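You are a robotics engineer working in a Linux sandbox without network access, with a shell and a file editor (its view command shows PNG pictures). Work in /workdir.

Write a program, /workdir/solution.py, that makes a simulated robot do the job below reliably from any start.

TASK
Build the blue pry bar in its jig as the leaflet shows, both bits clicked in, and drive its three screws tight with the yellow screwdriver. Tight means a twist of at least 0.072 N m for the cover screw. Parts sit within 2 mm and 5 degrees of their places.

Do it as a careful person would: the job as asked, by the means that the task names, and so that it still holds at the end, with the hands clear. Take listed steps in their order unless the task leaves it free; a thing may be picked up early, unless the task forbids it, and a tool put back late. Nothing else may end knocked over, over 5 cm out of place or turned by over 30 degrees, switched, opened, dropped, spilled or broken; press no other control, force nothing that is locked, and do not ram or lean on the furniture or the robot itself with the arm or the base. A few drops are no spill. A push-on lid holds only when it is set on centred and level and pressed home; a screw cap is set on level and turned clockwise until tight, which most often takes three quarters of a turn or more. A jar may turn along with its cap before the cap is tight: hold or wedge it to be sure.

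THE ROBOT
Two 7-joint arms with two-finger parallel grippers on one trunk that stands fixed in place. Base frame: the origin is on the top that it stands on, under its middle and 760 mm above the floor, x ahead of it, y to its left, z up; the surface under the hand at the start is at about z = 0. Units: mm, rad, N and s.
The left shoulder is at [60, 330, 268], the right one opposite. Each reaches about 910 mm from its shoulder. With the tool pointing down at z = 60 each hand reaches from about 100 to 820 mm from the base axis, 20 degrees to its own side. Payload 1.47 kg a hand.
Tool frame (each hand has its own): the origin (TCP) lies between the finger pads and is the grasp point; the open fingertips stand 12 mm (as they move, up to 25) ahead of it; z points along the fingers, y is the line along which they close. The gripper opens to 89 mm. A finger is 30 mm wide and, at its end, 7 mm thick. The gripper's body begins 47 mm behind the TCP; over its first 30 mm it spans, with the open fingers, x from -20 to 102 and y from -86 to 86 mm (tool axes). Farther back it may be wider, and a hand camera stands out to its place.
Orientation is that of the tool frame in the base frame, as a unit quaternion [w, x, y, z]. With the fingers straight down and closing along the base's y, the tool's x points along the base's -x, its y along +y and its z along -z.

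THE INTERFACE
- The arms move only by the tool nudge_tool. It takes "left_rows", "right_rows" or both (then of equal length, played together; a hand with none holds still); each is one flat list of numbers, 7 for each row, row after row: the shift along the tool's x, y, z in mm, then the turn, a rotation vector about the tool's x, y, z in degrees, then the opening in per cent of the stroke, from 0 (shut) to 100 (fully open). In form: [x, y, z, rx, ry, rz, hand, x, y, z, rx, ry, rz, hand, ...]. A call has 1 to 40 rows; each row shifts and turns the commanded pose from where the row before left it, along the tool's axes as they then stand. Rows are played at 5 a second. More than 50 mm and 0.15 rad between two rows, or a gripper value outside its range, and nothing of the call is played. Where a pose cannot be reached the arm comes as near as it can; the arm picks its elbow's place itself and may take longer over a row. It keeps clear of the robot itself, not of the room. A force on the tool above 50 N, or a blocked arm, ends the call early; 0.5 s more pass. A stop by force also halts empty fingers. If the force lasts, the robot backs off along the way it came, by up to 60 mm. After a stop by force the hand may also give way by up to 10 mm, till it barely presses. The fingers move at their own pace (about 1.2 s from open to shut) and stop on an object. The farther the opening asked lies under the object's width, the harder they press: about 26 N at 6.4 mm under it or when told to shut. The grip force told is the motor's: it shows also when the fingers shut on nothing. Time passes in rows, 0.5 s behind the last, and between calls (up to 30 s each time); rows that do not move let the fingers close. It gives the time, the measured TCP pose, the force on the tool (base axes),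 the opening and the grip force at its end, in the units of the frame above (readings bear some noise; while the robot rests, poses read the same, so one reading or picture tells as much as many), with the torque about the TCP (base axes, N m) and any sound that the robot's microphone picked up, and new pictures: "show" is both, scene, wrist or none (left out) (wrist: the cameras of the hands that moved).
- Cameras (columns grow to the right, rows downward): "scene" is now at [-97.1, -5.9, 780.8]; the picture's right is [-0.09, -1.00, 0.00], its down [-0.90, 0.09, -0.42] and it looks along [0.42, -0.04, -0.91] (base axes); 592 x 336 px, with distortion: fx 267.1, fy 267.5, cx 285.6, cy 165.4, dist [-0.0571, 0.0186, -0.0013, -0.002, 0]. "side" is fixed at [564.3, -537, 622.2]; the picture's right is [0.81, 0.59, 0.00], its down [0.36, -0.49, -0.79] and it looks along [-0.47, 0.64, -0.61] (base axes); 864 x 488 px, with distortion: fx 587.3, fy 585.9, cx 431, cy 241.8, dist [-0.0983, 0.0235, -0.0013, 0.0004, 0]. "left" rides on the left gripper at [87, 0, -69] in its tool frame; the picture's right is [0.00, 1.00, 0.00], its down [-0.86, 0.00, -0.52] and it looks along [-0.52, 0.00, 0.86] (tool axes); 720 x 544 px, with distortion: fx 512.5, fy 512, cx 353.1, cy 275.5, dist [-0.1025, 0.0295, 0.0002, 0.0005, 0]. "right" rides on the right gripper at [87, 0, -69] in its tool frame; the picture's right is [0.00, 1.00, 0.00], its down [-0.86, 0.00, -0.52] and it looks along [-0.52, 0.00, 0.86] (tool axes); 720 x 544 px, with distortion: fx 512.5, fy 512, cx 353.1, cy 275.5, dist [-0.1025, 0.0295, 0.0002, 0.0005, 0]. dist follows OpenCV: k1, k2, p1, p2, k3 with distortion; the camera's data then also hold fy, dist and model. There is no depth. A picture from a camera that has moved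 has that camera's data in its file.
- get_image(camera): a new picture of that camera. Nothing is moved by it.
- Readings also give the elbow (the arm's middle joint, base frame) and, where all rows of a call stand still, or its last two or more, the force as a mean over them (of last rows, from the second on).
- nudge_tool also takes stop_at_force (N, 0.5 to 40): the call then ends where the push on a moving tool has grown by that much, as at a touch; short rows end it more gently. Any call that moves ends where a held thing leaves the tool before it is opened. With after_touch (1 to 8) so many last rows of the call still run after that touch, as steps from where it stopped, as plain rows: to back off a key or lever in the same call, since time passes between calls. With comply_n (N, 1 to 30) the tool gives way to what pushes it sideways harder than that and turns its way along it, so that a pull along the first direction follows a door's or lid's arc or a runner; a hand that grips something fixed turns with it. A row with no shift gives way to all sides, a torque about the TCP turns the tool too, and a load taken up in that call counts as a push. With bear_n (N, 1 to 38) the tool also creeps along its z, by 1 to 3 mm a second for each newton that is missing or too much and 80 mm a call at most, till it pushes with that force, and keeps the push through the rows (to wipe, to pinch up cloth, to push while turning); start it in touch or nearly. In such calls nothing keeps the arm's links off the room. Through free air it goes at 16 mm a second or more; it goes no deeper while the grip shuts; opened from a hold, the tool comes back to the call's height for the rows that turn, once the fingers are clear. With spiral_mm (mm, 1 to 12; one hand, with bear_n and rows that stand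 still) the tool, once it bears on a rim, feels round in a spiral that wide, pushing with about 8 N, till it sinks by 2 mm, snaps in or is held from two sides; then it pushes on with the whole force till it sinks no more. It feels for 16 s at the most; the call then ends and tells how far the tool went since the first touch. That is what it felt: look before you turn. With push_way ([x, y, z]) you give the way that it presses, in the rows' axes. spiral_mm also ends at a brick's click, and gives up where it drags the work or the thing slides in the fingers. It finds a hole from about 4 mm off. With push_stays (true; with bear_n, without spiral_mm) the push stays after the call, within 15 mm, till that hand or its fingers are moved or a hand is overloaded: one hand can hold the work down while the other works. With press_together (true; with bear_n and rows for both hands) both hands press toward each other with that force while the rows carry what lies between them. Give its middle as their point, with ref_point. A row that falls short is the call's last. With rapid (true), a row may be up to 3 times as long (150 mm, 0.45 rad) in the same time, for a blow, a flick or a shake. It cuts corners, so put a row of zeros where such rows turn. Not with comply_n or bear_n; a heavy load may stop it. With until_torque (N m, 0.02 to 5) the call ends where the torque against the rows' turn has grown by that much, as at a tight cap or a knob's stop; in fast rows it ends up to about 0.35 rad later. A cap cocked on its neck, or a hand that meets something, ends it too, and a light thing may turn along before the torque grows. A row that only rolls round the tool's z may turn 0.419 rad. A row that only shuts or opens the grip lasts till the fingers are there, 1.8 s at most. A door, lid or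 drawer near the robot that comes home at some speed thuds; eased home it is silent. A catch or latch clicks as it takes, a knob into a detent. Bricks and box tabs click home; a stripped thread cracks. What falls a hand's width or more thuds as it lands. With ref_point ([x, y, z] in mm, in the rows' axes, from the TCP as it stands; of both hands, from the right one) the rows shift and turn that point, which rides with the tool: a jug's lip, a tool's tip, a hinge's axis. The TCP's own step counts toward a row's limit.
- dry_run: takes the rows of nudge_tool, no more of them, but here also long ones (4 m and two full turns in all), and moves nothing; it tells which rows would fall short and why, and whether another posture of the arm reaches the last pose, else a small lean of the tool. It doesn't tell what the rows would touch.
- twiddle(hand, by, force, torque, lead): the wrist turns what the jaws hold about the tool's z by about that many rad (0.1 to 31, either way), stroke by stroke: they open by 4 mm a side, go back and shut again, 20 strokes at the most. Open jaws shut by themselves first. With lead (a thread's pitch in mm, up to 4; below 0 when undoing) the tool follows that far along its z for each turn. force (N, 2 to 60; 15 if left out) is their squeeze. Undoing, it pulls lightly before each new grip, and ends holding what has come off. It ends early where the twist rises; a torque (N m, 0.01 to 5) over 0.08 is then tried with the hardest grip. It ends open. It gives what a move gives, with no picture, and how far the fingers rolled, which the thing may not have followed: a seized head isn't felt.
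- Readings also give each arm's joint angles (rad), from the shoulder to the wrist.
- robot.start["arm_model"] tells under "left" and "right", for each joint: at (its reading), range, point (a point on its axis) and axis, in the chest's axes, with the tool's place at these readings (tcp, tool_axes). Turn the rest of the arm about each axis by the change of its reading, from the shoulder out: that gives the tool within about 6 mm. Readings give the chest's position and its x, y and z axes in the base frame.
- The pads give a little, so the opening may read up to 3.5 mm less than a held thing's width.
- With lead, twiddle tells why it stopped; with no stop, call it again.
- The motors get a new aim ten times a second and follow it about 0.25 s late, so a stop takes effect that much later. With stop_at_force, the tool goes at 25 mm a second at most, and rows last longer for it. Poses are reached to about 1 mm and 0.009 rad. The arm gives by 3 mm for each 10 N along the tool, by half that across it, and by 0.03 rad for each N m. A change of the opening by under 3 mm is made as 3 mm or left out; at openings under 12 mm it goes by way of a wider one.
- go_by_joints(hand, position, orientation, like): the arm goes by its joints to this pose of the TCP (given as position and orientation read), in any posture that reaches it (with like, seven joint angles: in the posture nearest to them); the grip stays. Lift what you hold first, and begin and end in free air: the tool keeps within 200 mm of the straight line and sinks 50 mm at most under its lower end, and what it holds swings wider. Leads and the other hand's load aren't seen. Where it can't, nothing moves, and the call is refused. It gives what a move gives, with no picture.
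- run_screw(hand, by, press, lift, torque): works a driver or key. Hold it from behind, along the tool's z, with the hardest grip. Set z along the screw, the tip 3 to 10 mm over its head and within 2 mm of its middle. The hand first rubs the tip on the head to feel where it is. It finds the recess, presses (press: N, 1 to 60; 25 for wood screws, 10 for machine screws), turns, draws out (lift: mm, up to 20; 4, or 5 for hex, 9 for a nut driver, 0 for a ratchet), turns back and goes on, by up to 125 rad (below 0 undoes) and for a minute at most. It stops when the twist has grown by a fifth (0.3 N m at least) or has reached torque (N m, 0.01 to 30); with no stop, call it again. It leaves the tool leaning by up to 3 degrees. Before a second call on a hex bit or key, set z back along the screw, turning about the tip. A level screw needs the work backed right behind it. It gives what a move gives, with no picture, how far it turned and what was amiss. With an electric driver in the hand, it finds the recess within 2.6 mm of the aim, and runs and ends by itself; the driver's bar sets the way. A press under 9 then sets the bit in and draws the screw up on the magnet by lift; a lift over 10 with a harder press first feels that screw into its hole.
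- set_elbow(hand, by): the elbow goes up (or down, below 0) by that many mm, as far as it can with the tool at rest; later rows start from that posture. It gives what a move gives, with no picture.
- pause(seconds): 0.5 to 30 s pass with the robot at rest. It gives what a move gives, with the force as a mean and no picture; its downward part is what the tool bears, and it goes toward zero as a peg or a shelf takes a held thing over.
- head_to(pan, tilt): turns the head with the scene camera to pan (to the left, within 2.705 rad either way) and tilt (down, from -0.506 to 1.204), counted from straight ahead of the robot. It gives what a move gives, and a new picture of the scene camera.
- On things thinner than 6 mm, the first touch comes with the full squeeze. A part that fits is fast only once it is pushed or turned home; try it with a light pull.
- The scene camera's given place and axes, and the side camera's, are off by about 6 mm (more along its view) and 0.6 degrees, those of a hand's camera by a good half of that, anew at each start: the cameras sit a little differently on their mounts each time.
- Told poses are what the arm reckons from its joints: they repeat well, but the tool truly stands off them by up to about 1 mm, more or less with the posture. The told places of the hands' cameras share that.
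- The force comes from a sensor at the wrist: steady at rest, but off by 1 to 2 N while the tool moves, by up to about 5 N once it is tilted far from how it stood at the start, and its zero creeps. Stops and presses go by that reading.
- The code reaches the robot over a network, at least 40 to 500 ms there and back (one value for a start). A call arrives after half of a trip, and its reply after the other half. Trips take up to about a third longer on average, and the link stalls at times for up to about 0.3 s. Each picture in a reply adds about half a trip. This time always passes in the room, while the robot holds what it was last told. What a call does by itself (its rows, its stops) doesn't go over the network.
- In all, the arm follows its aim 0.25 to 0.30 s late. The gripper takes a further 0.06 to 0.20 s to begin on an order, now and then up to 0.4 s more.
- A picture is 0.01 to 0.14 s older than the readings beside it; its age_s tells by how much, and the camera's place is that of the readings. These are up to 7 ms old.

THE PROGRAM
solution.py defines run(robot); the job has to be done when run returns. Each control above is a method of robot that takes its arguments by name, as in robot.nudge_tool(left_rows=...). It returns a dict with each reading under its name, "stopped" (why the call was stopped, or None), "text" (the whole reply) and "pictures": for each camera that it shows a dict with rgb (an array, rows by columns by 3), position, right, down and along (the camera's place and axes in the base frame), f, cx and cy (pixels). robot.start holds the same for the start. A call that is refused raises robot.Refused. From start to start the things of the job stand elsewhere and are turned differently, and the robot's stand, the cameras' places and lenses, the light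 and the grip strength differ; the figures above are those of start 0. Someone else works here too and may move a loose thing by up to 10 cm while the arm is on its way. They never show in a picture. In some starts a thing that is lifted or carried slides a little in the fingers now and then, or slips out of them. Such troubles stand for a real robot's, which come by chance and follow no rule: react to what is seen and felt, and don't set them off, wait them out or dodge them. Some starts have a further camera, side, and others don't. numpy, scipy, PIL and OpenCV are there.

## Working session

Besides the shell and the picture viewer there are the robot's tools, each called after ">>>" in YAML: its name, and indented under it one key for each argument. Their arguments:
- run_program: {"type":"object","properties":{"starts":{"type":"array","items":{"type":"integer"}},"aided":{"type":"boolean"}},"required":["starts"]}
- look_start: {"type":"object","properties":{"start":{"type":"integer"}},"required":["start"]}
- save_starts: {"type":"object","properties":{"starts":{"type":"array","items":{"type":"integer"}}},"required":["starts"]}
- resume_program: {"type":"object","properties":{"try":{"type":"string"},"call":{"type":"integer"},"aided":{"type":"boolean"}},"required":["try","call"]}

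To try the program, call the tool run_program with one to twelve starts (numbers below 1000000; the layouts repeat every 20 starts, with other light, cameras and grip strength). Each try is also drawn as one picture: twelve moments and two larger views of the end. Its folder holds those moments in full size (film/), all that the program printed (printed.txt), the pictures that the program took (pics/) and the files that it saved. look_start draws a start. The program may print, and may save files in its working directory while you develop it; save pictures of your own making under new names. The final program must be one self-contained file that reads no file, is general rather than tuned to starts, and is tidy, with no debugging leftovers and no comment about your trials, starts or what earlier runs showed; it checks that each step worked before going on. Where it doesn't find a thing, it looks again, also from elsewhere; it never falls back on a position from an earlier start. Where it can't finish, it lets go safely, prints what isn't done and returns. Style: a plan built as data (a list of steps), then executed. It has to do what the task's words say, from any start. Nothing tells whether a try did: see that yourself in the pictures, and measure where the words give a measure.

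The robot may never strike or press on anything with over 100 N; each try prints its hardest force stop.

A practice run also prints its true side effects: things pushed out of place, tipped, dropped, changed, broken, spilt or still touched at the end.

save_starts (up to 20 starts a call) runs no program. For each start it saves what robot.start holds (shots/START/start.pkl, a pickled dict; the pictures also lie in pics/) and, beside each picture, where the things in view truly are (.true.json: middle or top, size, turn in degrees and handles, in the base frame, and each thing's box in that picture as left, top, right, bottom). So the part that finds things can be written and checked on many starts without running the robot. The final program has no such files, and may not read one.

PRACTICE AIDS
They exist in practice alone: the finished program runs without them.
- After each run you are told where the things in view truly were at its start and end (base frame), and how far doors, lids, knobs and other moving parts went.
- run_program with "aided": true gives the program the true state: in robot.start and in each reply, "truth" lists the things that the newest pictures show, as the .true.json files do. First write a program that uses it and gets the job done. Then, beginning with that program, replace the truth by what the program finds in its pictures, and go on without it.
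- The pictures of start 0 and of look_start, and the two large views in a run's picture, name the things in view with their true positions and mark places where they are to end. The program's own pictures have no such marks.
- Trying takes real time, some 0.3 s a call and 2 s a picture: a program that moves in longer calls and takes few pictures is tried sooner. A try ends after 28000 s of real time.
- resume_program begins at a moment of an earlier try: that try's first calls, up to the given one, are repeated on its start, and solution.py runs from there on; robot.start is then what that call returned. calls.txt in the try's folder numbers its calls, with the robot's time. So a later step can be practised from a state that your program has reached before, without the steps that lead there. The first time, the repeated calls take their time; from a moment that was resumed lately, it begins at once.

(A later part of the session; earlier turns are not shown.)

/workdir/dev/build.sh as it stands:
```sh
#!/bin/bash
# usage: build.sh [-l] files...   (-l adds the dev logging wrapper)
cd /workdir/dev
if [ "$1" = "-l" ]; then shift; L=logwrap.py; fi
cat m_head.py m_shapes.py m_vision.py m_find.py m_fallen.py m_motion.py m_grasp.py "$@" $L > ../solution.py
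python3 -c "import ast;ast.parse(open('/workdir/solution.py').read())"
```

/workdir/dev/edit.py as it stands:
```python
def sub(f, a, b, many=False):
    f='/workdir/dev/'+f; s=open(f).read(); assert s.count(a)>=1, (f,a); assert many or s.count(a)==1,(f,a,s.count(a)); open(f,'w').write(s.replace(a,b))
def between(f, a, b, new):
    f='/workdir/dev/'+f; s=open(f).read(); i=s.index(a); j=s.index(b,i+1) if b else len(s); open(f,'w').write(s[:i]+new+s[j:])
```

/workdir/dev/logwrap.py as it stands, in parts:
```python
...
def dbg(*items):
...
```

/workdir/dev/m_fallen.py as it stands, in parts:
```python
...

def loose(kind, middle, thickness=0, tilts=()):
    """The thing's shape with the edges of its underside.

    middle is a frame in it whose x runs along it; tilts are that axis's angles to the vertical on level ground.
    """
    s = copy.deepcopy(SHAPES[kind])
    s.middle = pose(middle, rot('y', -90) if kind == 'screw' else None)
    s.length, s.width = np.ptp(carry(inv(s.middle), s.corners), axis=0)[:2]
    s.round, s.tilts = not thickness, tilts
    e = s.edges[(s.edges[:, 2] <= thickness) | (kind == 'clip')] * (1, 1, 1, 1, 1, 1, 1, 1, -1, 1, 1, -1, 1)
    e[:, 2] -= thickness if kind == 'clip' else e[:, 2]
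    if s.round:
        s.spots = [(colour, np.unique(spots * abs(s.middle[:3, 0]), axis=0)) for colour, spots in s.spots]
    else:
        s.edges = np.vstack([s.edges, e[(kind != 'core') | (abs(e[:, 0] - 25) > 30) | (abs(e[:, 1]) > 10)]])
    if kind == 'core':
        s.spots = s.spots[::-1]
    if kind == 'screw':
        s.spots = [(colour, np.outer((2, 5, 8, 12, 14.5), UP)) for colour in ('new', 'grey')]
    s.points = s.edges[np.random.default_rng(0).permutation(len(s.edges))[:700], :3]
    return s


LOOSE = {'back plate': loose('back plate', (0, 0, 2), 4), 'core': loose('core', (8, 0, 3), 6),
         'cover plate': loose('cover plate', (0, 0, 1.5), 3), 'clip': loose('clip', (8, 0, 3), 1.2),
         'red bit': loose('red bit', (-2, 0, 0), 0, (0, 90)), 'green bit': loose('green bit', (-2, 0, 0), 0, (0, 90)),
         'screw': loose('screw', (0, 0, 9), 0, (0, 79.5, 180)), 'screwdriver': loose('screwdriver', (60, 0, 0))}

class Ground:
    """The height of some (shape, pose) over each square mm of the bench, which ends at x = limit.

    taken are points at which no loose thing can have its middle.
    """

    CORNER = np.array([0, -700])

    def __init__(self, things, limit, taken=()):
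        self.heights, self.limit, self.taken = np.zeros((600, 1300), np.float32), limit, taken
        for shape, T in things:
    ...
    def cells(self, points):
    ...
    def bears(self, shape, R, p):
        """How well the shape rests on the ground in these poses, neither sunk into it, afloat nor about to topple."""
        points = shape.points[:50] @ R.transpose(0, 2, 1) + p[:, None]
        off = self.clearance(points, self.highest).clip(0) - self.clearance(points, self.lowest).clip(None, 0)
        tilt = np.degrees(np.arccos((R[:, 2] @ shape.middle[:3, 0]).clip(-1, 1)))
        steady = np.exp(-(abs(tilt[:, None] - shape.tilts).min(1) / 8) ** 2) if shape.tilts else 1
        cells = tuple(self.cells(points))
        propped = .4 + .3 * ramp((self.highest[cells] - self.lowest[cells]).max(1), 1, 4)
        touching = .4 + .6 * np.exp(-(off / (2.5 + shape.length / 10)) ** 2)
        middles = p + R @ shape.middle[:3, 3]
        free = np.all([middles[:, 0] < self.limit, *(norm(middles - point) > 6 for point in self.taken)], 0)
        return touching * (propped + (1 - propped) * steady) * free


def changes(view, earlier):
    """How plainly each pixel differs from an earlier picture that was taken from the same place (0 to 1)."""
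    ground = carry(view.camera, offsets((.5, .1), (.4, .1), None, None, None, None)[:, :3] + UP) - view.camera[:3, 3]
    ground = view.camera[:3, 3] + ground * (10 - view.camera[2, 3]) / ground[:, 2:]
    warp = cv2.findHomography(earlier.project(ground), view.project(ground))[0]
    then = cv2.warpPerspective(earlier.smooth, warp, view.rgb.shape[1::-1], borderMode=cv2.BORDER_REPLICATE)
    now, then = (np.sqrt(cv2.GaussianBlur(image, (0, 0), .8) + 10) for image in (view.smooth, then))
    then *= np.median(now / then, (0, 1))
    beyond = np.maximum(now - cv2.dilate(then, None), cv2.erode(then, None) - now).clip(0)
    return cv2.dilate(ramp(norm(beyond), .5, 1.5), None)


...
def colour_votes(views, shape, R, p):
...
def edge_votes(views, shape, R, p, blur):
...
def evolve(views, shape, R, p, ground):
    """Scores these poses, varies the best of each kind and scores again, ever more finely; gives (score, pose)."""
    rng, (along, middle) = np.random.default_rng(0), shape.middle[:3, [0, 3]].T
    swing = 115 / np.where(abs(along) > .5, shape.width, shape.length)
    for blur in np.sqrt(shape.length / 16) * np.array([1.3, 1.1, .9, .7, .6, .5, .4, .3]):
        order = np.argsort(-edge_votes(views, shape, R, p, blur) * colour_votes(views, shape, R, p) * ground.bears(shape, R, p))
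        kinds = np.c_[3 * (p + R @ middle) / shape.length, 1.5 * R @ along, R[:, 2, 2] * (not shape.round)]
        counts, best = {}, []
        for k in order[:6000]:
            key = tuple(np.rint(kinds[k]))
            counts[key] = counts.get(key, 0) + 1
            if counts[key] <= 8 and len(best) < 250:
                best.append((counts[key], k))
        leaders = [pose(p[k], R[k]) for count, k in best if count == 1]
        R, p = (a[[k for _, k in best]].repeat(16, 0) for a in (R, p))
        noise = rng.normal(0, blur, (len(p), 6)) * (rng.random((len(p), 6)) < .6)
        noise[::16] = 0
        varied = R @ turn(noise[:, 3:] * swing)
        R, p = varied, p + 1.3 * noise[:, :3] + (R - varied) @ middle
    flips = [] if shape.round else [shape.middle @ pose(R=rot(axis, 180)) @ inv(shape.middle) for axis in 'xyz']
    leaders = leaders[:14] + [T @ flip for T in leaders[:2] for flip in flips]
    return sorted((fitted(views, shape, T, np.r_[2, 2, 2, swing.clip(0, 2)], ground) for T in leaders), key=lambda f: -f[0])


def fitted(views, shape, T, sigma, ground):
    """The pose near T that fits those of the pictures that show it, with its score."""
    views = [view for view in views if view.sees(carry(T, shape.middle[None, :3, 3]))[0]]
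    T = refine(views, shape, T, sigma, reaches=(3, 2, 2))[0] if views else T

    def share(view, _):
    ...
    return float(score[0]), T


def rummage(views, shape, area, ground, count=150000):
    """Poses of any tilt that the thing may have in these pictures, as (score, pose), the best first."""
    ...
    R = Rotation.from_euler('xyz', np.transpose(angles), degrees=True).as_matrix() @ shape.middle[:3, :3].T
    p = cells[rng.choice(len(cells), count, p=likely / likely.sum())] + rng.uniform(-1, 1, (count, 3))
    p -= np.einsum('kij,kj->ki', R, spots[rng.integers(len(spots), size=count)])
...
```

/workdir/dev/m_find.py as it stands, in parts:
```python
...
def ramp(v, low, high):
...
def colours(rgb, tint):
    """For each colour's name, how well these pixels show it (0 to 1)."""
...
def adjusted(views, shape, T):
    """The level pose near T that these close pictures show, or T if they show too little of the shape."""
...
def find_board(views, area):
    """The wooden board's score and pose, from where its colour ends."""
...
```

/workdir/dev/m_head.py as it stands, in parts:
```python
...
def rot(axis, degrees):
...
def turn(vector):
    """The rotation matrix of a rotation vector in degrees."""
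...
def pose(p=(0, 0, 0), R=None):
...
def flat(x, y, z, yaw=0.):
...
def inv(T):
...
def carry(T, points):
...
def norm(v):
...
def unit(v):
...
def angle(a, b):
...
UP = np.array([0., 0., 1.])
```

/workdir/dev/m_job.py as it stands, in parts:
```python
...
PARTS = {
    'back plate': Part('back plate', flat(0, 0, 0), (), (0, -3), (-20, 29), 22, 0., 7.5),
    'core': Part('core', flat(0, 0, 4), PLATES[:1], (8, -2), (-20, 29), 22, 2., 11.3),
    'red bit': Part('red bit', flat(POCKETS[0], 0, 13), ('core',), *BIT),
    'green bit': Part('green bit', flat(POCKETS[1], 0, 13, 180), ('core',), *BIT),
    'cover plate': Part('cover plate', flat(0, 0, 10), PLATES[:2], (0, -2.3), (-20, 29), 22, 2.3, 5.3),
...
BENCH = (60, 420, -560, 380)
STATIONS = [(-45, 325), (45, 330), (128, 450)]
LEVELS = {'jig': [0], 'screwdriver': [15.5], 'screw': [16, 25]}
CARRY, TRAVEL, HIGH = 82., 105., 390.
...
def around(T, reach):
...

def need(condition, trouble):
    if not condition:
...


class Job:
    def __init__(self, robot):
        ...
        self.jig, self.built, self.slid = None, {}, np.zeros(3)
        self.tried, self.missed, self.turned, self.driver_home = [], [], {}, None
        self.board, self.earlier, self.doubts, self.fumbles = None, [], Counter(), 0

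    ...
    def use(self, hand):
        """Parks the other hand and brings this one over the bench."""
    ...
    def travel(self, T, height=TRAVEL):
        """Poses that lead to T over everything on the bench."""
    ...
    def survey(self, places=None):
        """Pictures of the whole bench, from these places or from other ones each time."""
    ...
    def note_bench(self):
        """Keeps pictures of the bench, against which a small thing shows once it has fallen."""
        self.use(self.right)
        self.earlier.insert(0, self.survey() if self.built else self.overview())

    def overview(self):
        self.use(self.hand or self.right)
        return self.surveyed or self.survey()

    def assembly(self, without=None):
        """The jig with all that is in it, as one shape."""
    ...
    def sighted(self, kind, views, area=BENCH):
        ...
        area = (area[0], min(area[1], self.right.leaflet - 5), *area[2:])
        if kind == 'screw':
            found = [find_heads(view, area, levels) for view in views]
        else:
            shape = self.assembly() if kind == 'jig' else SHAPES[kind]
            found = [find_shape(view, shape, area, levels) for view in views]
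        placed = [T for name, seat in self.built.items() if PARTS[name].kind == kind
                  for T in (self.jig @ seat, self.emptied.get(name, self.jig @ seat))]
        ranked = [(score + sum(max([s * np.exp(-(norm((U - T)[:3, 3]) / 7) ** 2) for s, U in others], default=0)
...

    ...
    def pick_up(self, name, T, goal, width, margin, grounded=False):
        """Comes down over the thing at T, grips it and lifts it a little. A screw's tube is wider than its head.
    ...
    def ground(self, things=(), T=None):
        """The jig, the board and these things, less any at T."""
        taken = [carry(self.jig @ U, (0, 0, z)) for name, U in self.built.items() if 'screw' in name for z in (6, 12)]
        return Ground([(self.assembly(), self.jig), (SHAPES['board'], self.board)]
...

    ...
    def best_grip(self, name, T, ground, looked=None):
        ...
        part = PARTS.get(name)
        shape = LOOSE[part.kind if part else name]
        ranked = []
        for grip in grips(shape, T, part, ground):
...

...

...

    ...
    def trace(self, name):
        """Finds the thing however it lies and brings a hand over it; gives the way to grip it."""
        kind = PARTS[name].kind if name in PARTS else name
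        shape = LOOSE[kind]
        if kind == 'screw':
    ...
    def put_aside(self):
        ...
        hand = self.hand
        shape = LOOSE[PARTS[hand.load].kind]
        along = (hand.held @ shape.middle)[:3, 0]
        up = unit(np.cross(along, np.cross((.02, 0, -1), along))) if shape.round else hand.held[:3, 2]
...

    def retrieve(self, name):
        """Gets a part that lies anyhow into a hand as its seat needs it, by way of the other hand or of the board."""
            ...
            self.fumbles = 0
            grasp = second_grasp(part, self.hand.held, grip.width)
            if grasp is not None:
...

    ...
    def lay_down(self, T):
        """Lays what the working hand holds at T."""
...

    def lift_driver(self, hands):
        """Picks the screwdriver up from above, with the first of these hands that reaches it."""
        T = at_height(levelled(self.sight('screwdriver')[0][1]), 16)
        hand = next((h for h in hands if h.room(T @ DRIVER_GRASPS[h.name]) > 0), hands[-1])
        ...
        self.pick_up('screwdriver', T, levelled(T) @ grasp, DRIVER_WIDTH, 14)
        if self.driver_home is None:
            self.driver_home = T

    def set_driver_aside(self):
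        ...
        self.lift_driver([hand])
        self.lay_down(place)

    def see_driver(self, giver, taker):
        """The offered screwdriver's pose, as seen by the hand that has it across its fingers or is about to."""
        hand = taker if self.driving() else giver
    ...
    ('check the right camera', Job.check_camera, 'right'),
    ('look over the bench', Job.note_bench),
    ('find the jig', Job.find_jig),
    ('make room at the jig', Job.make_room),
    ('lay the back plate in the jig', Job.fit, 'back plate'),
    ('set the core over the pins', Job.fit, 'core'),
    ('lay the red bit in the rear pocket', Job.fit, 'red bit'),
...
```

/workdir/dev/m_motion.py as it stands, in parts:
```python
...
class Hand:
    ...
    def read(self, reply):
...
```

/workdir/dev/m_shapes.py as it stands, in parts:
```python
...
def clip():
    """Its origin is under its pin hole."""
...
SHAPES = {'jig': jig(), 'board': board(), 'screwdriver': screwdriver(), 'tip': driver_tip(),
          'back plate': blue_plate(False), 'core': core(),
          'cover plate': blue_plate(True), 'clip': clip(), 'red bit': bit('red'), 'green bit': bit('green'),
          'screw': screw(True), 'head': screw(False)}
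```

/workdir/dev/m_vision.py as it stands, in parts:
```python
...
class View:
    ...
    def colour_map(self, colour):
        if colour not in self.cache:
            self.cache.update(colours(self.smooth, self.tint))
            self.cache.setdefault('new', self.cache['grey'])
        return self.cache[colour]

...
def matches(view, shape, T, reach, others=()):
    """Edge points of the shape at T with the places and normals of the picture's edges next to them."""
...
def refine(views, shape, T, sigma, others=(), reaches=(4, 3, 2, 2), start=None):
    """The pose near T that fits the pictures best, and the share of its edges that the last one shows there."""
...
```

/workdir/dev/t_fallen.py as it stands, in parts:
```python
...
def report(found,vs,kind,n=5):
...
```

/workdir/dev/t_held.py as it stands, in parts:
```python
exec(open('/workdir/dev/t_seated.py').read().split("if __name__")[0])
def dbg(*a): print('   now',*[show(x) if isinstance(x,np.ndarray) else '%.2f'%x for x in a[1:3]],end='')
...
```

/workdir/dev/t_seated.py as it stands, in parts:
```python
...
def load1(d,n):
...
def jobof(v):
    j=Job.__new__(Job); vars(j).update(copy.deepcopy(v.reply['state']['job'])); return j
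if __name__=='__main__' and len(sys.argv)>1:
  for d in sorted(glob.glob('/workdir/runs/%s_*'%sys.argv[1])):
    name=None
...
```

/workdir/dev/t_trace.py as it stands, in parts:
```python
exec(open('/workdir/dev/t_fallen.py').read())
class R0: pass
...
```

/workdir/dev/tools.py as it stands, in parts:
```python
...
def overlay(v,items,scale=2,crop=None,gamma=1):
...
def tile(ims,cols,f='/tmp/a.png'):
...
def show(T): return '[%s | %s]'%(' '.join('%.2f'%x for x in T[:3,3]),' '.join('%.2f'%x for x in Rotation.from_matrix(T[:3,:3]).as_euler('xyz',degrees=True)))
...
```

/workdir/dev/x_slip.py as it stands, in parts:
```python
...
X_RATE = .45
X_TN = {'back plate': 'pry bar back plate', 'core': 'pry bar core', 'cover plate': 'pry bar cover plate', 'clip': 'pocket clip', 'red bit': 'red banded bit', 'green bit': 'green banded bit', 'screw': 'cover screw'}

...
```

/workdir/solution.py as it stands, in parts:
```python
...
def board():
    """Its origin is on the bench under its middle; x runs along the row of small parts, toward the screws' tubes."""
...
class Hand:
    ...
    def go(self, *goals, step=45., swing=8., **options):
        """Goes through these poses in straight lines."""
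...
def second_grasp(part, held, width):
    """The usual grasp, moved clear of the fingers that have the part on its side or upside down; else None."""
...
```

```bash
cd /workdir; cat > /tmp/e3.py <<'E'
exec(open('/workdir/dev/edit.py').read())
sub('m_fallen.py', '''def loose(kind, middle, thickness=0, tilts=()):
    """The thing's shape with the edges of its underside.

    middle is a frame in it whose x runs along it; tilts are that axis's angles to the vertical on level ground.
    """''', '''def loose(kind, middle, thickness=0, tilts=(90,), roll=6):
    """The thing's shape with the edges of its underside.

    middle is a frame in it whose x runs along it. On level ground that axis has one of the tilts to the vertical,
    and the thing is turned about it by a multiple of roll.
    """''')
sub('m_fallen.py', "    s.round, s.tilts = not thickness, tilts\n", """    s.round = not thickness
    s.ups = np.array([s.middle[:3, :3] @ rot('x', a) @ rot('y', 90 - tilt) @ UP for tilt in tilts for a in range(0, 360, roll)])
""")
between('m_fallen.py', "LOOSE = {", "\n\nclass Ground", """LOOSE = {'back plate': loose('back plate', (0, 0, 2), 4, roll=45), 'core': loose('core', (8, 0, 3), 6, roll=90),
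         'cover plate': loose('cover plate', (0, 0, 1.5), 3, roll=90), 'clip': loose('clip', (8, 0, 3), 1.2, (82, 90, 98), 90),
         'red bit': loose('red bit', (-2, 0, 0), 0, (0, 90)), 'green bit': loose('green bit', (-2, 0, 0), 0, (0, 90)),
         'screw': loose('screw', (0, 0, 9), 0, (0, 79.5, 180)), 'screwdriver': loose('screwdriver', (60, 0, 0), 0, (92.5,))}
""")
sub('m_fallen.py', """        tilt = np.degrees(np.arccos((R[:, 2] @ shape.middle[:3, 0]).clip(-1, 1)))
        steady = np.exp(-(abs(tilt[:, None] - shape.tilts).min(1) / 8) ** 2) if shape.tilts else 1
""", """        steady = np.exp(-(np.degrees(np.arccos((R[:, 2] @ shape.ups.T).max(1).clip(-1, 1))) / 8) ** 2)
""")
sub('m_fallen.py', """    leaders = leaders[:14] + [T @ flip for T in leaders[:2] for flip in flips]
""", """    leaders = leaders[:14] + [T @ flip for T in leaders[:2] for flip in flips]
    leaders += [steadied(shape, T) for T in leaders[:3] + leaders[14:]]
""")
sub('m_fallen.py', '''def fitted(views''', '''def steadied(shape, T):
    """T turned about the thing's middle into the nearest of the ways in which it rests on level ground."""
    up, middle = shape.ups[(shape.ups @ T[2, :3]).argmax()], shape.middle[:3, 3]
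    return T @ pose(middle, turn(unit(np.cross(up, T[2, :3])) * angle(up, T[2, :3]))) @ pose(-middle)


def fitted(views''')
E
python3 /tmp/e3.py; cat > dev/t_close.py <<'E'
exec(open('/workdir/dev/t_seated.py').read().split("if __name__")[0])
exec(open('/workdir/dev/t_fallen.py').read().split('\n',1)[1])
class H: leaflet=0
for spec in sys.argv[1:]:
    run,n,kind=spec.split(':'); d='/workdir/runs/'+run; n=int(n)
    fs=sorted(int(f[-7:-4]) for f in glob.glob(d+'/v*.pkl')); ns=[k for k in fs if k<=n][-3:]
    V=[load1(d,k) for k in ns]; j=jobof(V[-1]); j.right=H(); j.right.leaflet=V[-1].reply['state']['hands']['right']['leaflet']
    t=time.process_time(); shape=LOOSE[kind]
    if V[-1].tool[2,3]>300:
        j.board=find_board(V,BENCH)[1]; area=(BENCH[0],j.right.leaflet-12,*BENCH[2:])
    else:
        j.board,j.jig=(adjusted(V,*th) for th in ((SHAPES['board'],j.board),(j.assembly(),j.jig))); area=around(V[-1].tool,shape.length/2+12)
    found=rummage(V,shape,area,j.ground())
    print(spec,'%.0fs'%(time.process_time()-t),show(found[0][1])); report(found,V,kind,3)
E
OMP_NUM_THREADS=1 timeout 560 python3 -u dev/t_close.py 033_start135:72:core 033_start135:86:core 033_start135:89:core 033_start135:103:core 033_start135:137:core 033_start135:188:core "033_start133:38:back plate" 033_start133:75:core 033_start132:153:clip 033_start132:169:clip 033_start133:300:screw 033_start132:269:screw 2>&1 | cut -c1-150
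```

```text
Traceback (most recent call last):
  File "/workdir/dev/t_close.py", line 12, in <module>
    j.board,j.jig=(adjusted(V,*th) for th in ((SHAPES['board'],j.board),(j.assembly(),j.jig))); area=around(V[-1].tool,shape.length/2+12)
    ^^^^^^^^^^^^^
  File "/workdir/dev/t_close.py", line 12, in <genexpr>
    j.board,j.jig=(adjusted(V,*th) for th in ((SHAPES['board'],j.board),(j.assembly(),j.jig))); area=around(V[-1].tool,shape.length/2+12)
                   ~~~~~~~~^^^^^^^
  File "/workdir/dev/m_find.py", line 125, in adjusted
    start = views[-1].search(shape, T, offsets((4, .7), (4, .7), None, None, None, None), 2)[0]
            ~~~~~~~~~~~~~~~~^^^^^^^^^^^^^^^^^^^^^^^^^^^^^^^^^^^^^^^^^^^^^^^^^^^^^^^^^^^^^^^^
  File "/workdir/dev/m_vision.py", line 109, in search
    points, tangents = self.edges(shape, T, others)
                       ~~~~~~~~~~^^^^^^^^^^^^^^^^^^
  File "/workdir/dev/m_vision.py", line 58, in edges
    sight = unit(carry(inv(T), self.camera[:3, 3]) - e[:, :3])
                       ~~~^^^
  File "/workdir/dev/m_head.py", line 40, in inv
    return pose(-T[:3, :3].T @ T[:3, 3], T[:3, :3].T)
                 ~^^^^^^^^
TypeError: 'NoneType' object is not subscriptable
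```

```bash
cd /workdir; python3 - <<'E'
s=open('dev/t_close.py').read()
s=s.replace("    V=[load1(d,k) for k in ns];","    V=[load1(d,k) for k in ns]\n    if any(l.startswith('#%d '%n) and 'rummaged' in l for l in open(d+'/dbg.txt')): V=[v for v in (load1(d,k) for k in [k for k in fs if k<=n][-8:]) if v.tool[2,3]>300][-3:]\n   ")
open('dev/t_close.py','w').write(s)
E
OMP_NUM_THREADS=1 timeout 560 python3 -u dev/t_close.py 033_start135:72:core 033_start135:86:core 033_start135:89:core 033_start135:103:core 033_start135:137:core 033_start135:188:core "033_start133:38:back plate" 033_start133:75:core 033_start132:153:clip 033_start132:169:clip 033_start133:300:screw 033_start132:269:screw 2>&1 | cut -c1-150
```

```text
033_start135:72:core 10s [226.96 -128.11 11.15 | 91.19 0.10 -90.04]
   0.491 [ 224. -142.   11.] tilt 91 yaw -90 | d=52.5 tilt 21 -88.0
   0.482 [ 224. -131.   11.] tilt 91 yaw 90 | d=56.5 tilt 21 -88.0
   0.473 [ 181. -156.   36.] tilt 0 yaw -88 | d=0.8 tilt 21 -88.0
033_start135:86:core 10s [210.83 -152.46 23.52 | -176.43 0.01 90.17]
   0.404 [ 211. -139.   21.] tilt 176 yaw 90 | d=82.5 tilt 180 -88.0
   0.386 [ 212. -120.   31.] tilt 176 yaw 90 | d=92.4 tilt 180 -88.0
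   0.371 [ 220. -146.   30.] tilt 94 yaw -90 | d=92.1 tilt 180 -88.0
033_start135:89:core 11s [130.89 -148.61 7.82 | -177.66 -0.34 91.43]
   0.379 [ 130. -135.    5.] tilt 178 yaw 91 | d=22.1 tilt 180 -88.0
   0.371 [166. -97.  21.] tilt 176 yaw -90 | d=71.4 tilt 180 -88.0
   0.365 [ 166. -165.   21.] tilt 176 yaw 90 | d=39.0 tilt 180 -88.0
033_start135:103:core 11s [166.55 -152.30 24.06 | 175.52 1.10 -89.95]
   0.353 [ 166. -166.   21.] tilt 175 yaw -90 | d=39.7 tilt 180 -88.0
   0.352 [ 132. -185.    2.] tilt 177 yaw -88 | d=28.4 tilt 180 -88.0
   0.344 [ 166. -140.   20.] tilt 176 yaw -90 | d=41.8 tilt 180 -88.0
033_start135:137:core 11s [166.48 -139.31 20.24 | 179.42 0.16 -90.07]
   0.331 [ 166. -153.   17.] tilt 179 yaw -90 | d=37.5 tilt 180 -88.0
   0.327 [ 167. -144.   18.] tilt 178 yaw -90 | d=39.9 tilt 180 -88.0
   0.307 [ 167. -132.   18.] tilt 179 yaw 90 | d=44.9 tilt 180 -88.0
033_start135:188:core 11s [130.38 -156.08 8.08 | -179.61 0.51 -89.75]
   0.392 [ 130. -170.    5.] tilt 179 yaw -90 | d=2.1 tilt 180 -89.0
   0.329 [ 218. -140.   32.] tilt 93 yaw -90 | d=96.4 tilt 180 -89.0
   0.328 [ 218. -131.   29.] tilt 93 yaw 90 | d=98.4 tilt 180 -89.0
033_start133:38:back plate 12s [237.97 45.62 14.79 | -4.68 7.15 -86.89]
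   0.454 [238.  48.  23.] tilt 9 yaw -87 | d=3.0 tilt 10 -87.0
   0.359 [238.  49.  11.] tilt 172 yaw -87 | d=13.3 tilt 10 -87.0
   0.253 [240.  50.  28.] tilt 23 yaw -87 | d=6.7 tilt 10 -87.0
033_start133:75:core 16s [261.92 26.85 17.29 | -0.30 0.87 -87.40]
   0.636 [263.  13.  20.] tilt 1 yaw -87 | d=1.4 tilt 1 -87.0
   0.351 [265. -40.  19.] tilt 176 yaw -87 | d=52.3 tilt 1 -87.0
   0.348 [262.  35.  20.] tilt 177 yaw 93 | d=23.3 tilt 1 -87.0
033_start132:153:clip 16s [217.88 -126.02 12.41 | -5.41 -44.13 -95.80]
   0.322 [ 218. -130.   20.] tilt 44 yaw -96 | d=0.6 tilt 45 -96.0
   0.187 [ 217. -135.   24.] tilt 43 yaw -93 | d=5.9 tilt 45 -96.0
033_start132:169:clip 16s [221.51 28.67 8.20 | 0.28 0.58 -91.30]
   0.523 [221.  20.  11.] tilt 1 yaw -91 | d=0.3 tilt 0 -90.0
   0.294 [221.  27.   9.] tilt 2 yaw 90 | d=7.3 tilt 0 -90.0
033_start133:300:screw 9s [236.02 -70.19 54.34 | 179.89 -0.25 132.19]
   0.309 [236. -70.  46.] tilt 180 yaw 108 | d=11.4 tilt 0 -176.0
   0.175 [222. -90.  36.] tilt 80 yaw -85 | d=23.6 tilt 0 -176.0
033_start132:269:screw 8s [208.32 -162.65 26.02 | 79.15 11.40 -161.14]
   0.339 [ 206. -155.   27.] tilt 79 yaw 111 | d=5.4 tilt 0 -150.0
   0.291 [ 207. -148.   29.] tilt 80 yaw -138 | d=7.7 tilt 0 -150.0
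   0.284 [ 227. -161.   46.] tilt 180 yaw -124 | d=10.7 tilt 0 0.0
```

```bash
cd /workdir; sed -i 's/for z in (6, 12)\]/for z in (6, 12, 18)]/' dev/m_job.py; cat > /tmp/t2.py <<'E'
exec(open('/workdir/dev/t_seated.py').read().split("if __name__")[0])
d='/workdir/runs/033_start135'
V=[load1(d,n) for n in (101,102,103)]
t=[t for t in V[-1].reply['truth'] if t['name']=='pry bar core'][0]; print(t)
T=flat(*t['centre'][:2],6,t['yaw'])@pose((-13.5,0,0),rot('x',180))
S=LOOSE['core']
T2,sh=refine(V,S,T,(2,2,2,.01,.01,1)); print(show(T),show(T2),sh)
R,p=T2[None,:3,:3],T2[None,:3,3]
print(colour_votes(V,S,R,p),[(abs(matches(v,S,T2,2)[3])<1.2).mean() for v in V], edge_votes(V,S,R,p,2))
tile([overlay(v,[(S,T2)],1.3,gamma=.7) for v in V[1:]],2)
E
OMP_NUM_THREADS=1 python3 /tmp/t2.py
```

```text
{'name': 'pry bar core', 'centre': [132.0, -157.0, 3.0], 'size': [186.0, 22.0, 6.0], 'yaw': -88.0, 'tilt': 180, 'foot_top_z': [0.0, 6.0]}
[131.53 -143.51 6.00 | -180.00 0.00 -88.00] [131.09 -142.57 6.80 | 180.00 0.00 -88.37] 0.7752808988764045
[0.73429255] [np.float64(0.8571428571428571), np.float64(0.8461538461538461), np.float64(0.8473282442748091)] [0.54364427]
```

View /tmp/a.png

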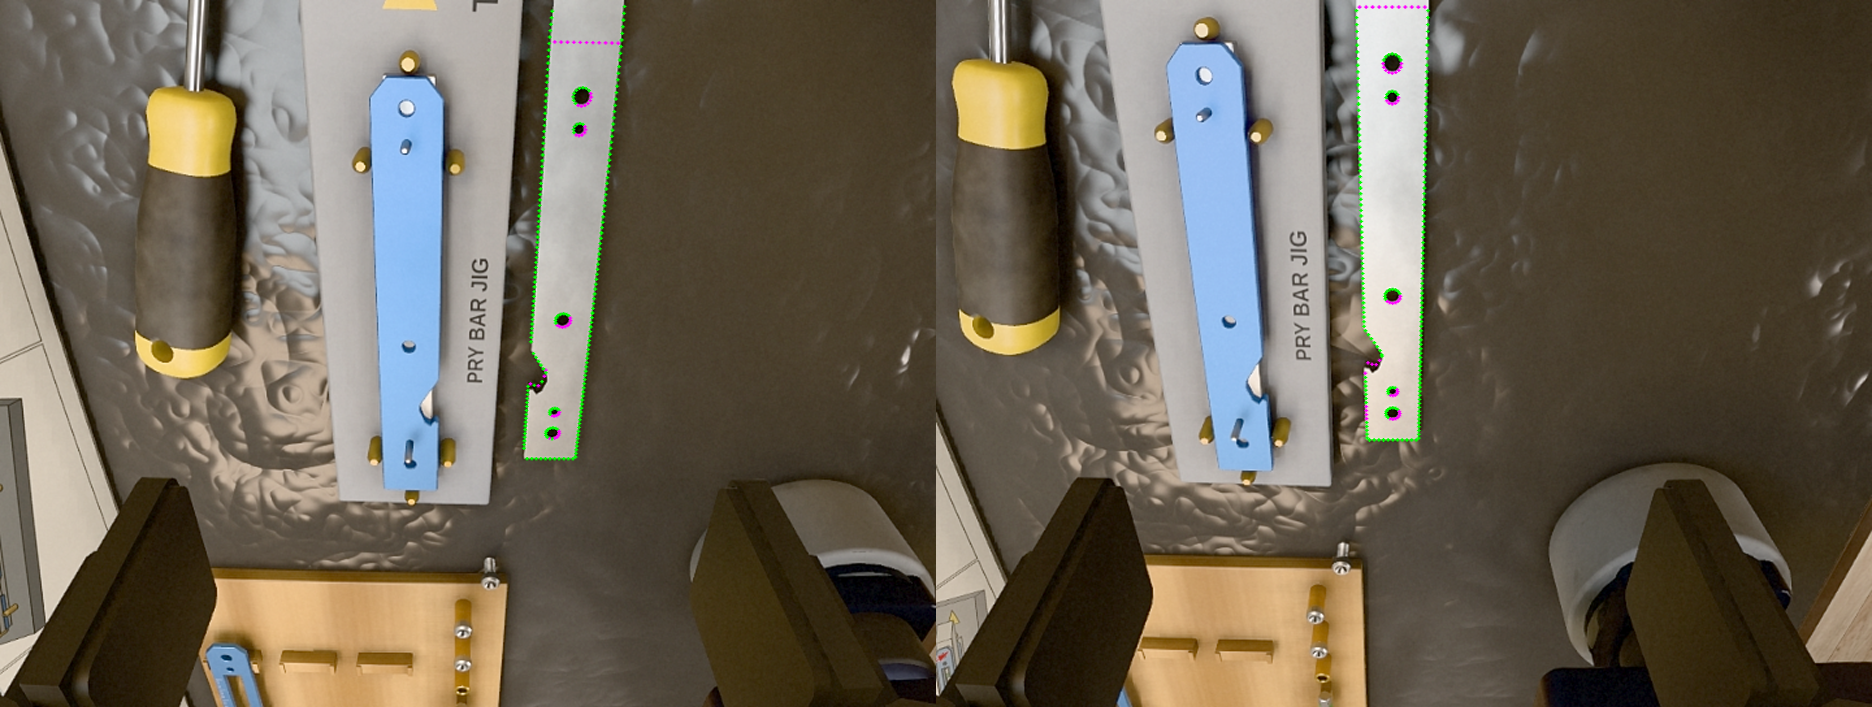

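```bash
cd /workdir; cat > /tmp/e4.py <<'E'
exec(open('/workdir/dev/edit.py').read())
sub('m_fallen.py', """    s.ups = np.array([s.middle[:3, :3] @ rot('x', a) @ rot('y', 90 - tilt) @ UP for tilt in tilts for a in range(0, 360, roll)])
""", """    s.rests = np.array([rot('y', tilt - 90) @ rot('x', a) @ s.middle[:3, :3].T for tilt in tilts for a in range(0, 360, roll)])
    s.ups = s.rests[:, 2]
""")
sub('m_fallen.py', """        noise[::16] = 0
        varied = R @ turn(noise[:, 3:] * swing)
""", """        noise[::4] = 0
        noise[::4, :3] = R[::4] @ along * rng.normal(0, shape.length / 12, (len(p) // 4, 1))
        noise[::16] = 0
        varied = R @ turn(noise[:, 3:] * swing)
""")
sub('m_fallen.py', """    p = cells[rng.choice(""", """    R[::2] = turn(np.outer(angles[2][::2], UP)) @ rng.choice(shape.rests, count // 2)
    p = cells[rng.choice(""")
E
python3 /tmp/e4.py; (OMP_NUM_THREADS=1 timeout 560 python3 -u dev/t_close.py 033_start135:72:core 033_start135:86:core 033_start135:89:core 033_start135:103:core 033_start135:137:core 033_start135:188:core 033_start135:100:core 033_start135:179:core > /tmp/o1 2>&1 &  OMP_NUM_THREADS=1 timeout 560 python3 -u dev/t_close.py "033_start133:38:back plate" 033_start133:75:core 033_start132:153:clip 033_start132:169:clip 033_start133:300:screw 033_start132:269:screw "033_start133:112:red bit" "033_start133:141:red bit" > /tmp/o2 2>&1; wait); cat /tmp/o1 /tmp/o2 | cut -c1-120
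```

```text
033_start135:72:core 14s [226.48 -118.34 32.10 | -90.96 1.38 89.94]
   0.447 [ 223. -105.   32.] tilt 91 yaw 90 | d=67.3 tilt 21 -88.0
   0.439 [224. -82.  19.] tilt 91 yaw 90 | d=87.4 tilt 21 -88.0
   0.436 [ 210. -124.   18.] tilt 179 yaw 90 | d=47.5 tilt 21 -88.0
033_start135:86:core 14s [211.96 -142.23 34.91 | -175.84 -2.01 89.86]
   0.392 [ 212. -129.   32.] tilt 175 yaw 90 | d=89.6 tilt 180 -88.0
   0.384 [ 211. -138.   28.] tilt 176 yaw -90 | d=85.1 tilt 180 -88.0
   0.380 [ 211. -118.   20.] tilt 176 yaw 90 | d=89.6 tilt 180 -88.0
033_start135:89:core 13s [130.87 -143.45 8.09 | 177.70 0.20 -88.47]
   0.458 [ 131. -157.    5.] tilt 178 yaw -88 | d=2.2 tilt 180 -88.0
   0.370 [166. -93.  21.] tilt 175 yaw -90 | d=74.8 tilt 180 -88.0
   0.355 [ 130. -160.   -0.] tilt 179 yaw -88 | d=5.0 tilt 180 -88.0
033_start135:103:core 14s [131.04 -142.34 6.17 | 177.56 0.31 -88.43]
   0.502 [ 131. -156.    3.] tilt 178 yaw -88 | d=1.3 tilt 180 -88.0
   0.395 [ 131. -135.    4.] tilt 177 yaw 92 | d=22.4 tilt 180 -88.0
   0.368 [ 131. -165.    3.] tilt 177 yaw -88 | d=8.3 tilt 180 -88.0
033_start135:137:core 15s [132.48 -186.29 6.76 | 178.74 0.07 -88.55]
   0.416 [ 133. -200.    4.] tilt 179 yaw -89 | d=42.9 tilt 180 -88.0
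   0.397 [ 133. -189.    5.] tilt 180 yaw 91 | d=32.2 tilt 180 -88.0
   0.376 [ 133. -216.    5.] tilt 178 yaw 91 | d=59.0 tilt 180 -88.0
033_start135:188:core 15s [130.40 -156.44 8.16 | -179.52 0.97 -89.90]
   0.393 [ 130. -170.    5.] tilt 179 yaw -90 | d=2.0 tilt 180 -89.0
   0.356 [ 218. -174.   26.] tilt 93 yaw -90 | d=89.7 tilt 180 -89.0
   0.334 [ 217. -185.   22.] tilt 93 yaw -90 | d=89.9 tilt 180 -89.0
033_start135:100:core 13s [209.80 -153.17 25.93 | 179.75 0.02 90.04]
   0.432 [ 210. -140.   23.] tilt 180 yaw 90 | d=82.2 tilt 180 -88.0
   0.430 [ 224. -170.   32.] tilt 90 yaw 90 | d=97.0 tilt 180 -88.0
   0.421 [ 210. -169.   19.] tilt 179 yaw 90 | d=80.2 tilt 180 -88.0
033_start135:179:core 14s [131.48 -156.80 7.34 | -179.64 -0.14 -89.24]
   0.407 [ 132. -170.    4.] tilt 180 yaw -89 | d=1.6 tilt 180 -89.0
   0.394 [ 211. -139.   23.] tilt 176 yaw 90 | d=87.8 tilt 180 -89.0
   0.375 [ 212. -130.   34.] tilt 175 yaw 90 | d=95.5 tilt 180 -89.0
033_start133:38:back plate 15s [238.15 45.91 15.59 | -0.23 7.59 -86.99]
   0.464 [238.  48.  24.] tilt 8 yaw -87 | d=2.9 tilt 10 -87.0
   0.387 [238.  49.  12.] tilt 172 yaw -87 | d=12.5 tilt 10 -87.0
   0.268 [238.  42.  23.] tilt 8 yaw 93 | d=3.4 tilt 10 -87.0
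033_start133:75:core 17s [261.91 26.88 17.19 | -0.35 0.89 -87.41]
   0.634 [263.  13.  20.] tilt 1 yaw -87 | d=1.4 tilt 1 -87.0
   0.348 [265. -38.  20.] tilt 178 yaw 93 | d=50.2 tilt 1 -87.0
   0.330 [262.  35.  20.] tilt 177 yaw 93 | d=22.9 tilt 1 -87.0
033_start132:153:clip 11s [218.28 -125.86 12.81 | 4.85 -44.00 -94.85]
   0.338 [ 218. -130.   21.] tilt 44 yaw -95 | d=0.4 tilt 45 -96.0
   0.200 [ 217. -135.   25.] tilt 42 yaw -95 | d=6.2 tilt 45 -96.0
   0.068 [ 217. -134.   16.] tilt 8 yaw -100 | d=6.5 tilt 45 -96.0
033_start132:169:clip 13s [221.64 28.49 7.35 | -0.22 0.98 -91.19]
   0.520 [221.  20.  10.] tilt 1 yaw -91 | d=1.0 tilt 0 -90.0
   0.294 [222.  27.   9.] tilt 2 yaw 89 | d=7.3 tilt 0 -90.0
033_start133:300:screw 6s [219.00 -75.74 29.40 | -77.17 39.67 -167.79]
   0.205 [220. -84.  31.] tilt 80 yaw -86 | d=21.0 tilt 0 -176.0
   0.191 [222. -86.  36.] tilt 82 yaw -89 | d=21.0 tilt 0 -176.0
   0.188 [220. -96.  40.] tilt 81 yaw -74 | d=30.2 tilt 0 -176.0
033_start132:269:screw 8s [208.77 -162.71 26.69 | 77.36 35.38 -165.00]
   0.327 [ 206. -155.   28.] tilt 80 yaw 112 | d=6.0 tilt 0 -150.0
   0.281 [ 207. -149.   29.] tilt 78 yaw -143 | d=7.5 tilt 0 -150.0
   0.248 [ 209. -152.   35.] tilt 80 yaw -7 | d=12.7 tilt 0 -150.0
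033_start133:112:red bit 9s [191.56 -52.42 3.50 | 172.67 0.14 59.34]
   0.505 [192. -52.   3.] tilt 173 yaw 59 | d=0.9 tilt 110 60.0
   0.335 [189. -58.   3.] tilt 162 yaw -124 | d=6.3 tilt 110 60.0
   0.106 [193. -50.  13.] tilt 83 yaw 58 | d=10.2 tilt 110 60.0
033_start133:141:red bit 10s [254.13 119.96 12.06 | 54.24 -0.05 -88.75]
   0.437 [254. 120.  12.] tilt 54 yaw -89 | d=1.8 tilt 110 -85.0
   0.346 [254. 126.  12.] tilt 162 yaw 92 | d=7.1 tilt 110 -85.0
```

```bash
cd /workdir; cat > /tmp/e5.py <<'E'
exec(open('/workdir/dev/edit.py').read())
sub('m_job.py', """        self.use(self.right)
        self.earlier.insert(0, self.survey() if self.built else self.overview())""", """        self.use(self.right)
        self.surveys = 1
        self.earlier.insert(0, self.survey())""")
sub('m_job.py', '"""Keeps pictures of the bench, against which a small thing shows once it has fallen."""', '"""Keeps pictures of the bench, against which a thing shows once it has fallen."""')
sub('m_job.py', """    ('look over the bench', Job.note_bench),
    ('find the jig', Job.find_jig),
    ('make room at the jig', Job.make_room),
""", """    ('find the jig', Job.find_jig),
    ('make room at the jig', Job.make_room),
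    ('look over the bench', Job.note_bench),
""")
sub('m_job.py', """        if kind == 'screw':
            self.use(self.right)
            for view, earlier in zip(self.survey([view.tool for view in self.earlier[0]]), self.earlier[0]):
                view.cache['new'] = changes(view, earlier).clip(.1)
        views, self.surveyed = self.overview(), []
        self.board = find_board(views, BENCH)[1]
""", """        self.use(self.right)
        views, self.surveyed = self.survey([view.tool for view in self.earlier[0]]), []
        self.board = find_board(views, BENCH)[1]
        for view, earlier in zip(views, self.earlier[0]):
            favour_new(view, earlier, shape.spots[0][0])
""")
between('m_fallen.py', "def changes(view, earlier):", "    ground = carry(view.camera", '''def favour_new(view, earlier, colour):
    """Makes this colour count mainly where the picture differs from an earlier one that was taken from the same place."""
''')
sub('m_fallen.py', "    return cv2.dilate(ramp(norm(beyond), .5, 1.5), None)\n", """    changed = cv2.dilate(ramp(norm(beyond), .5, 1.5), None)
    view.cache[colour] = changed.clip(.1) if colour == 'new' else changed.clip(.35) * view.colour_map(colour)
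""")
sub('m_vision.py', """            self.cache.update(colours(self.smooth, self.tint))
            self.cache.setdefault('new', self.cache['grey'])
""", """            maps = colours(self.smooth, self.tint)
            self.cache = {'new': maps['grey'], **maps, **self.cache}
""")
E
python3 /tmp/e5.py; python3 - <<'E'
s=open('/workdir/dev/t_close.py').read()
s=s.replace("area=(BENCH[0],j.right.leaflet-12,*BENCH[2:])","""area=(BENCH[0],j.right.leaflet-12,*BENCH[2:])
        E=[v for v in (load1(d,k) for k in fs[:8]) if v.hand==V[0].hand and v.tool[2,3]>300][:3]; print([norm((a.tool-b.tool)[:3,3]).round() for a,b in zip(V,E)])
        for v,e in zip(V,E):
            e.camera=e.tool@inv(v.tool)@v.camera; favour_new(v,e,shape.spots[0][0])""")
open('/workdir/dev/t_close.py','w').write(s)
E
(OMP_NUM_THREADS=1 timeout 560 python3 -u dev/t_close.py 033_start135:72:core 033_start135:86:core 033_start135:100:core 033_start135:179:core 033_start135:114:core 033_start135:134:core  033_start135:148:core > /tmp/o1 2>&1 &  OMP_NUM_THREADS=1 timeout 560 python3 -u dev/t_close.py "033_start133:35:back plate" 033_start133:72:core 033_start132:150:clip 033_start132:166:clip  "033_start133:109:red bit" "033_start133:138:red bit" > /tmp/o2 2>&1; wait); cat /tmp/o1 /tmp/o2 | cut -c1-120
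```

```text
[np.float64(58.0), np.float64(58.0), np.float64(58.0)]
033_start135:72:core 11s [226.70 -132.68 21.87 | -91.21 0.01 89.97]
   0.438 [ 224. -119.   22.] tilt 91 yaw 90 | d=58.9 tilt 21 -88.0
   0.429 [ 224. -138.   16.] tilt 91 yaw -90 | d=51.5 tilt 21 -88.0
   0.411 [ 187. -169.   37.] tilt 92 yaw -88 | d=14.7 tilt 21 -88.0
[np.float64(34.0), np.float64(33.0), np.float64(33.0)]
033_start135:86:core 13s [210.86 -124.57 24.29 | 176.67 -0.47 -89.87]
   0.388 [ 211. -138.   21.] tilt 177 yaw -90 | d=83.0 tilt 180 -88.0
   0.385 [ 132. -158.    4.] tilt 179 yaw -89 | d=0.8 tilt 180 -88.0
   0.376 [ 212. -129.   35.] tilt 176 yaw 90 | d=90.5 tilt 180 -88.0
[np.float64(31.0), np.float64(33.0), np.float64(32.0)]
033_start135:100:core 16s [131.01 -144.27 5.72 | 179.38 0.19 -88.34]
   0.508 [ 131. -158.    3.] tilt 179 yaw -88 | d=1.1 tilt 180 -88.0
   0.427 [ 224. -164.   23.] tilt 90 yaw 90 | d=94.0 tilt 180 -88.0
   0.421 [ 210. -153.   19.] tilt 178 yaw -90 | d=79.5 tilt 180 -88.0
[np.float64(34.0), np.float64(34.0), np.float64(33.0)]
033_start135:179:core 13s [131.56 -156.85 7.56 | -179.61 -0.08 -89.27]
   0.390 [ 132. -170.    5.] tilt 180 yaw -89 | d=1.8 tilt 180 -89.0
   0.375 [ 211. -139.   27.] tilt 176 yaw -90 | d=89.4 tilt 180 -89.0
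   0.374 [ 211. -128.   23.] tilt 176 yaw 90 | d=92.5 tilt 180 -89.0
[np.float64(0.0), np.float64(1.0), np.float64(1.0)]
033_start135:114:core 14s [130.78 -143.55 4.58 | 179.68 0.65 -88.46]
   0.464 [ 131. -157.    1.] tilt 179 yaw -88 | d=1.8 tilt 180 -88.0
   0.427 [ 210. -156.   19.] tilt 178 yaw 90 | d=79.9 tilt 180 -88.0
   0.397 [ 210. -142.   20.] tilt 178 yaw 90 | d=81.4 tilt 180 -88.0
[np.float64(1.0), np.float64(1.0), np.float64(1.0)]
033_start135:134:core 10s [132.94 -144.62 7.30 | -179.78 0.02 -88.38]
   0.442 [ 133. -158.    4.] tilt 180 yaw -88 | d=2.2 tilt 180 -88.0
   0.344 [ 220. -177.   30.] tilt 92 yaw -90 | d=94.1 tilt 180 -88.0
   0.339 [ 220. -153.   30.] tilt 92 yaw -90 | d=92.1 tilt 180 -88.0
[np.float64(59.0), np.float64(59.0), np.float64(58.0)]
033_start135:148:core 13s [132.34 -145.54 7.78 | -179.34 0.34 -88.51]
   0.441 [ 133. -159.    5.] tilt 179 yaw -89 | d=2.8 tilt 180 -88.0
   0.340 [ 132. -137.    5.] tilt 179 yaw 92 | d=19.9 tilt 180 -88.0
   0.296 [ 155. -175.   31.] tilt 95 yaw 90 | d=40.3 tilt 180 -88.0
[np.float64(58.0), np.float64(58.0), np.float64(58.0)]
033_start133:35:back plate 12s [239.84 47.06 9.09 | 3.20 1.79 -87.29]
   0.476 [239.  50.  17.] tilt 4 yaw -87 | d=8.7 tilt 10 -87.0
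   0.423 [240.  50.   6.] tilt 176 yaw -87 | d=19.2 tilt 10 -87.0
   0.386 [239.  49.  29.] tilt 2 yaw -87 | d=7.0 tilt 10 -87.0
[np.float64(32.0), np.float64(32.0), np.float64(31.0)]
033_start133:72:core 14s [262.81 25.88 18.08 | 0.17 0.25 -87.35]
   0.555 [263.  12.  21.] tilt 0 yaw -87 | d=1.8 tilt 1 -87.0
   0.367 [262.  12.  31.] tilt 178 yaw -87 | d=11.5 tilt 1 -87.0
   0.363 [278.  10.  20.] tilt 96 yaw 93 | d=16.3 tilt 1 -87.0
[np.float64(33.0), np.float64(33.0), np.float64(33.0)]
033_start132:150:clip 11s [213.37 -141.14 16.82 | -179.67 -1.88 80.68]
   0.307 [ 215. -133.   14.] tilt 178 yaw 81 | d=8.0 tilt 45 -96.0
   0.280 [ 216. -129.   21.] tilt 8 yaw 79 | d=2.6 tilt 45 -96.0
   0.264 [ 215. -133.   26.] tilt 7 yaw -99 | d=6.2 tilt 45 -96.0
[np.float64(32.0), np.float64(32.0), np.float64(32.0)]
033_start132:166:clip 9s [219.71 26.62 6.89 | 0.10 -0.02 -90.28]
   0.487 [220.  18.  10.] tilt 0 yaw -90 | d=2.6 tilt 0 -90.0
   0.258 [220.  27.  10.] tilt 180 yaw 90 | d=6.9 tilt 0 -90.0
[np.float64(1.0), np.float64(2.0), np.float64(1.0)]
033_start133:109:red bit 10s [193.63 -52.18 3.47 | 53.83 -0.11 61.01]
   0.554 [194. -52.   3.] tilt 54 yaw 61 | d=2.7 tilt 110 60.0
   0.333 [ 244. -150.   34.] tilt 92 yaw -89 | d=115.6 tilt 110 60.0
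   0.331 [ 229. -150.   34.] tilt 34 yaw -92 | d=109.3 tilt 110 60.0
[np.float64(33.0), np.float64(33.0), np.float64(34.0)]
033_start133:138:red bit 7s [253.77 119.66 10.76 | -89.70 -0.14 -89.99]
   0.514 [254. 120.  11.] tilt 90 yaw -90 | d=1.0 tilt 110 -85.0
   0.492 [254. 126.  11.] tilt 150 yaw 89 | d=6.9 tilt 110 -85.0
   0.355 [ 228. -149.   35.] tilt 36 yaw -91 | d=270.7 tilt 110 -85.0
```

```bash
cd /workdir; cat > /tmp/e6.py <<'E'
exec(open('/workdir/dev/edit.py').read())
sub('m_job.py', '''def need(condition, trouble):''', '''def kind_of(name):
    return PARTS[name].kind if name in PARTS else name


def need(condition, trouble):''')
sub('m_job.py', "        shape = LOOSE[part.kind if part else name]\n", "        shape = LOOSE[kind_of(name)]\n")
sub('m_job.py', "        kind = PARTS[name].kind if name in PARTS else name\n        shape", "        kind = kind_of(name)\n        shape")
sub('m_job.py', "        shape = LOOSE[PARTS[hand.load].kind]\n", "        shape = LOOSE[kind_of(hand.load)]\n")
between('m_job.py', "    def retrieve(self, name):", "            grasp = second_grasp(part, self.hand.held", '''    def pick_fallen(self, name):
        """Picks the thing up however it lies; gives the grip."""
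        grip = self.trace(name)
        hand = self.hand
        self.tried.append((name, hand, grip.tool))
        self.fumbles += 1
        hand.opening = grip.width + grip.margin
        hand.go(*self.travel(grip.tool @ pose((0, 0, -45)), CARRY))
        try:
            self.pick_up(name, grip.thing, grip.tool, grip.width, grip.margin, grip.grounded)
        finally:
            hand.source = None
        self.fumbles = 0
        return grip

    def retrieve(self, name):
        """Gets a part that lies anyhow into a hand as its seat needs it, by way of the other hand or of the board."""
        part = PARTS[name]
        for _ in range(4):
            grip = self.pick_fallen(name)
''')
sub('m_job.py', '''    def lift_driver(self, hands):
        """Picks the screwdriver up from above, with the first of these hands that reaches it."""
''', '''    def restore_driver(self):
        """Takes the screwdriver however it has fallen and lays it where it last lay on the bench."""
        self.pick_fallen('screwdriver')
        hand = self.hand
        hand.source = min((self.driver_rest @ pose(R=rot('x', a)) for a in (0, 180)), key=lambda T: (T @ inv(hand.held))[2, 2])
        self.lay_down(hand.source)

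    def lift_driver(self, hands):
        """Picks the screwdriver up from above, with the first of these hands that reaches it."""
        self.doubts['screwdriver'] += 1
        if self.doubts['screwdriver'] > 2 and self.driver_rest is not None:
            self.restore_driver()
''')
sub('m_job.py', """        if self.driver_home is None:
            self.driver_home = T
""", """        self.doubts['screwdriver'] = 0
        if self.driver_home is None:
            self.driver_home = self.driver_rest = T
""")
sub('m_job.py', """        self.lay_down(place)

""", """        self.lay_down(place)
        self.driver_rest = place

""")
sub('m_job.py', "        self.tried, self.missed, self.turned, self.driver_home = [], [], {}, None\n", "        self.tried, self.missed, self.turned = [], [], {}\n        self.driver_home = self.driver_rest = None\n")
sub('m_job.py', "'screwdriver': [15.5], 'screw'", "'screwdriver': [15.5], 'screw'")
E
python3 /tmp/e6.py; dev/build.sh -l m_job.py; python3 -m pyflakes solution.py 2>&1 | head; cd dev; git commit -qam "fixes after 033" 2>&1 | tail -1
```

```text
python3.13: No module named pyflakes
bash: line 371: git: command not found
```

```bash
cd /workdir; mkdir -p bak; tar czf bak/dev_1711.tgz dev/m_*.py dev/logwrap.py; python3 -c "
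import runpy; runpy.run_path('solution.py')" && rm -f dbg.txt
```

```text
(no output)
```

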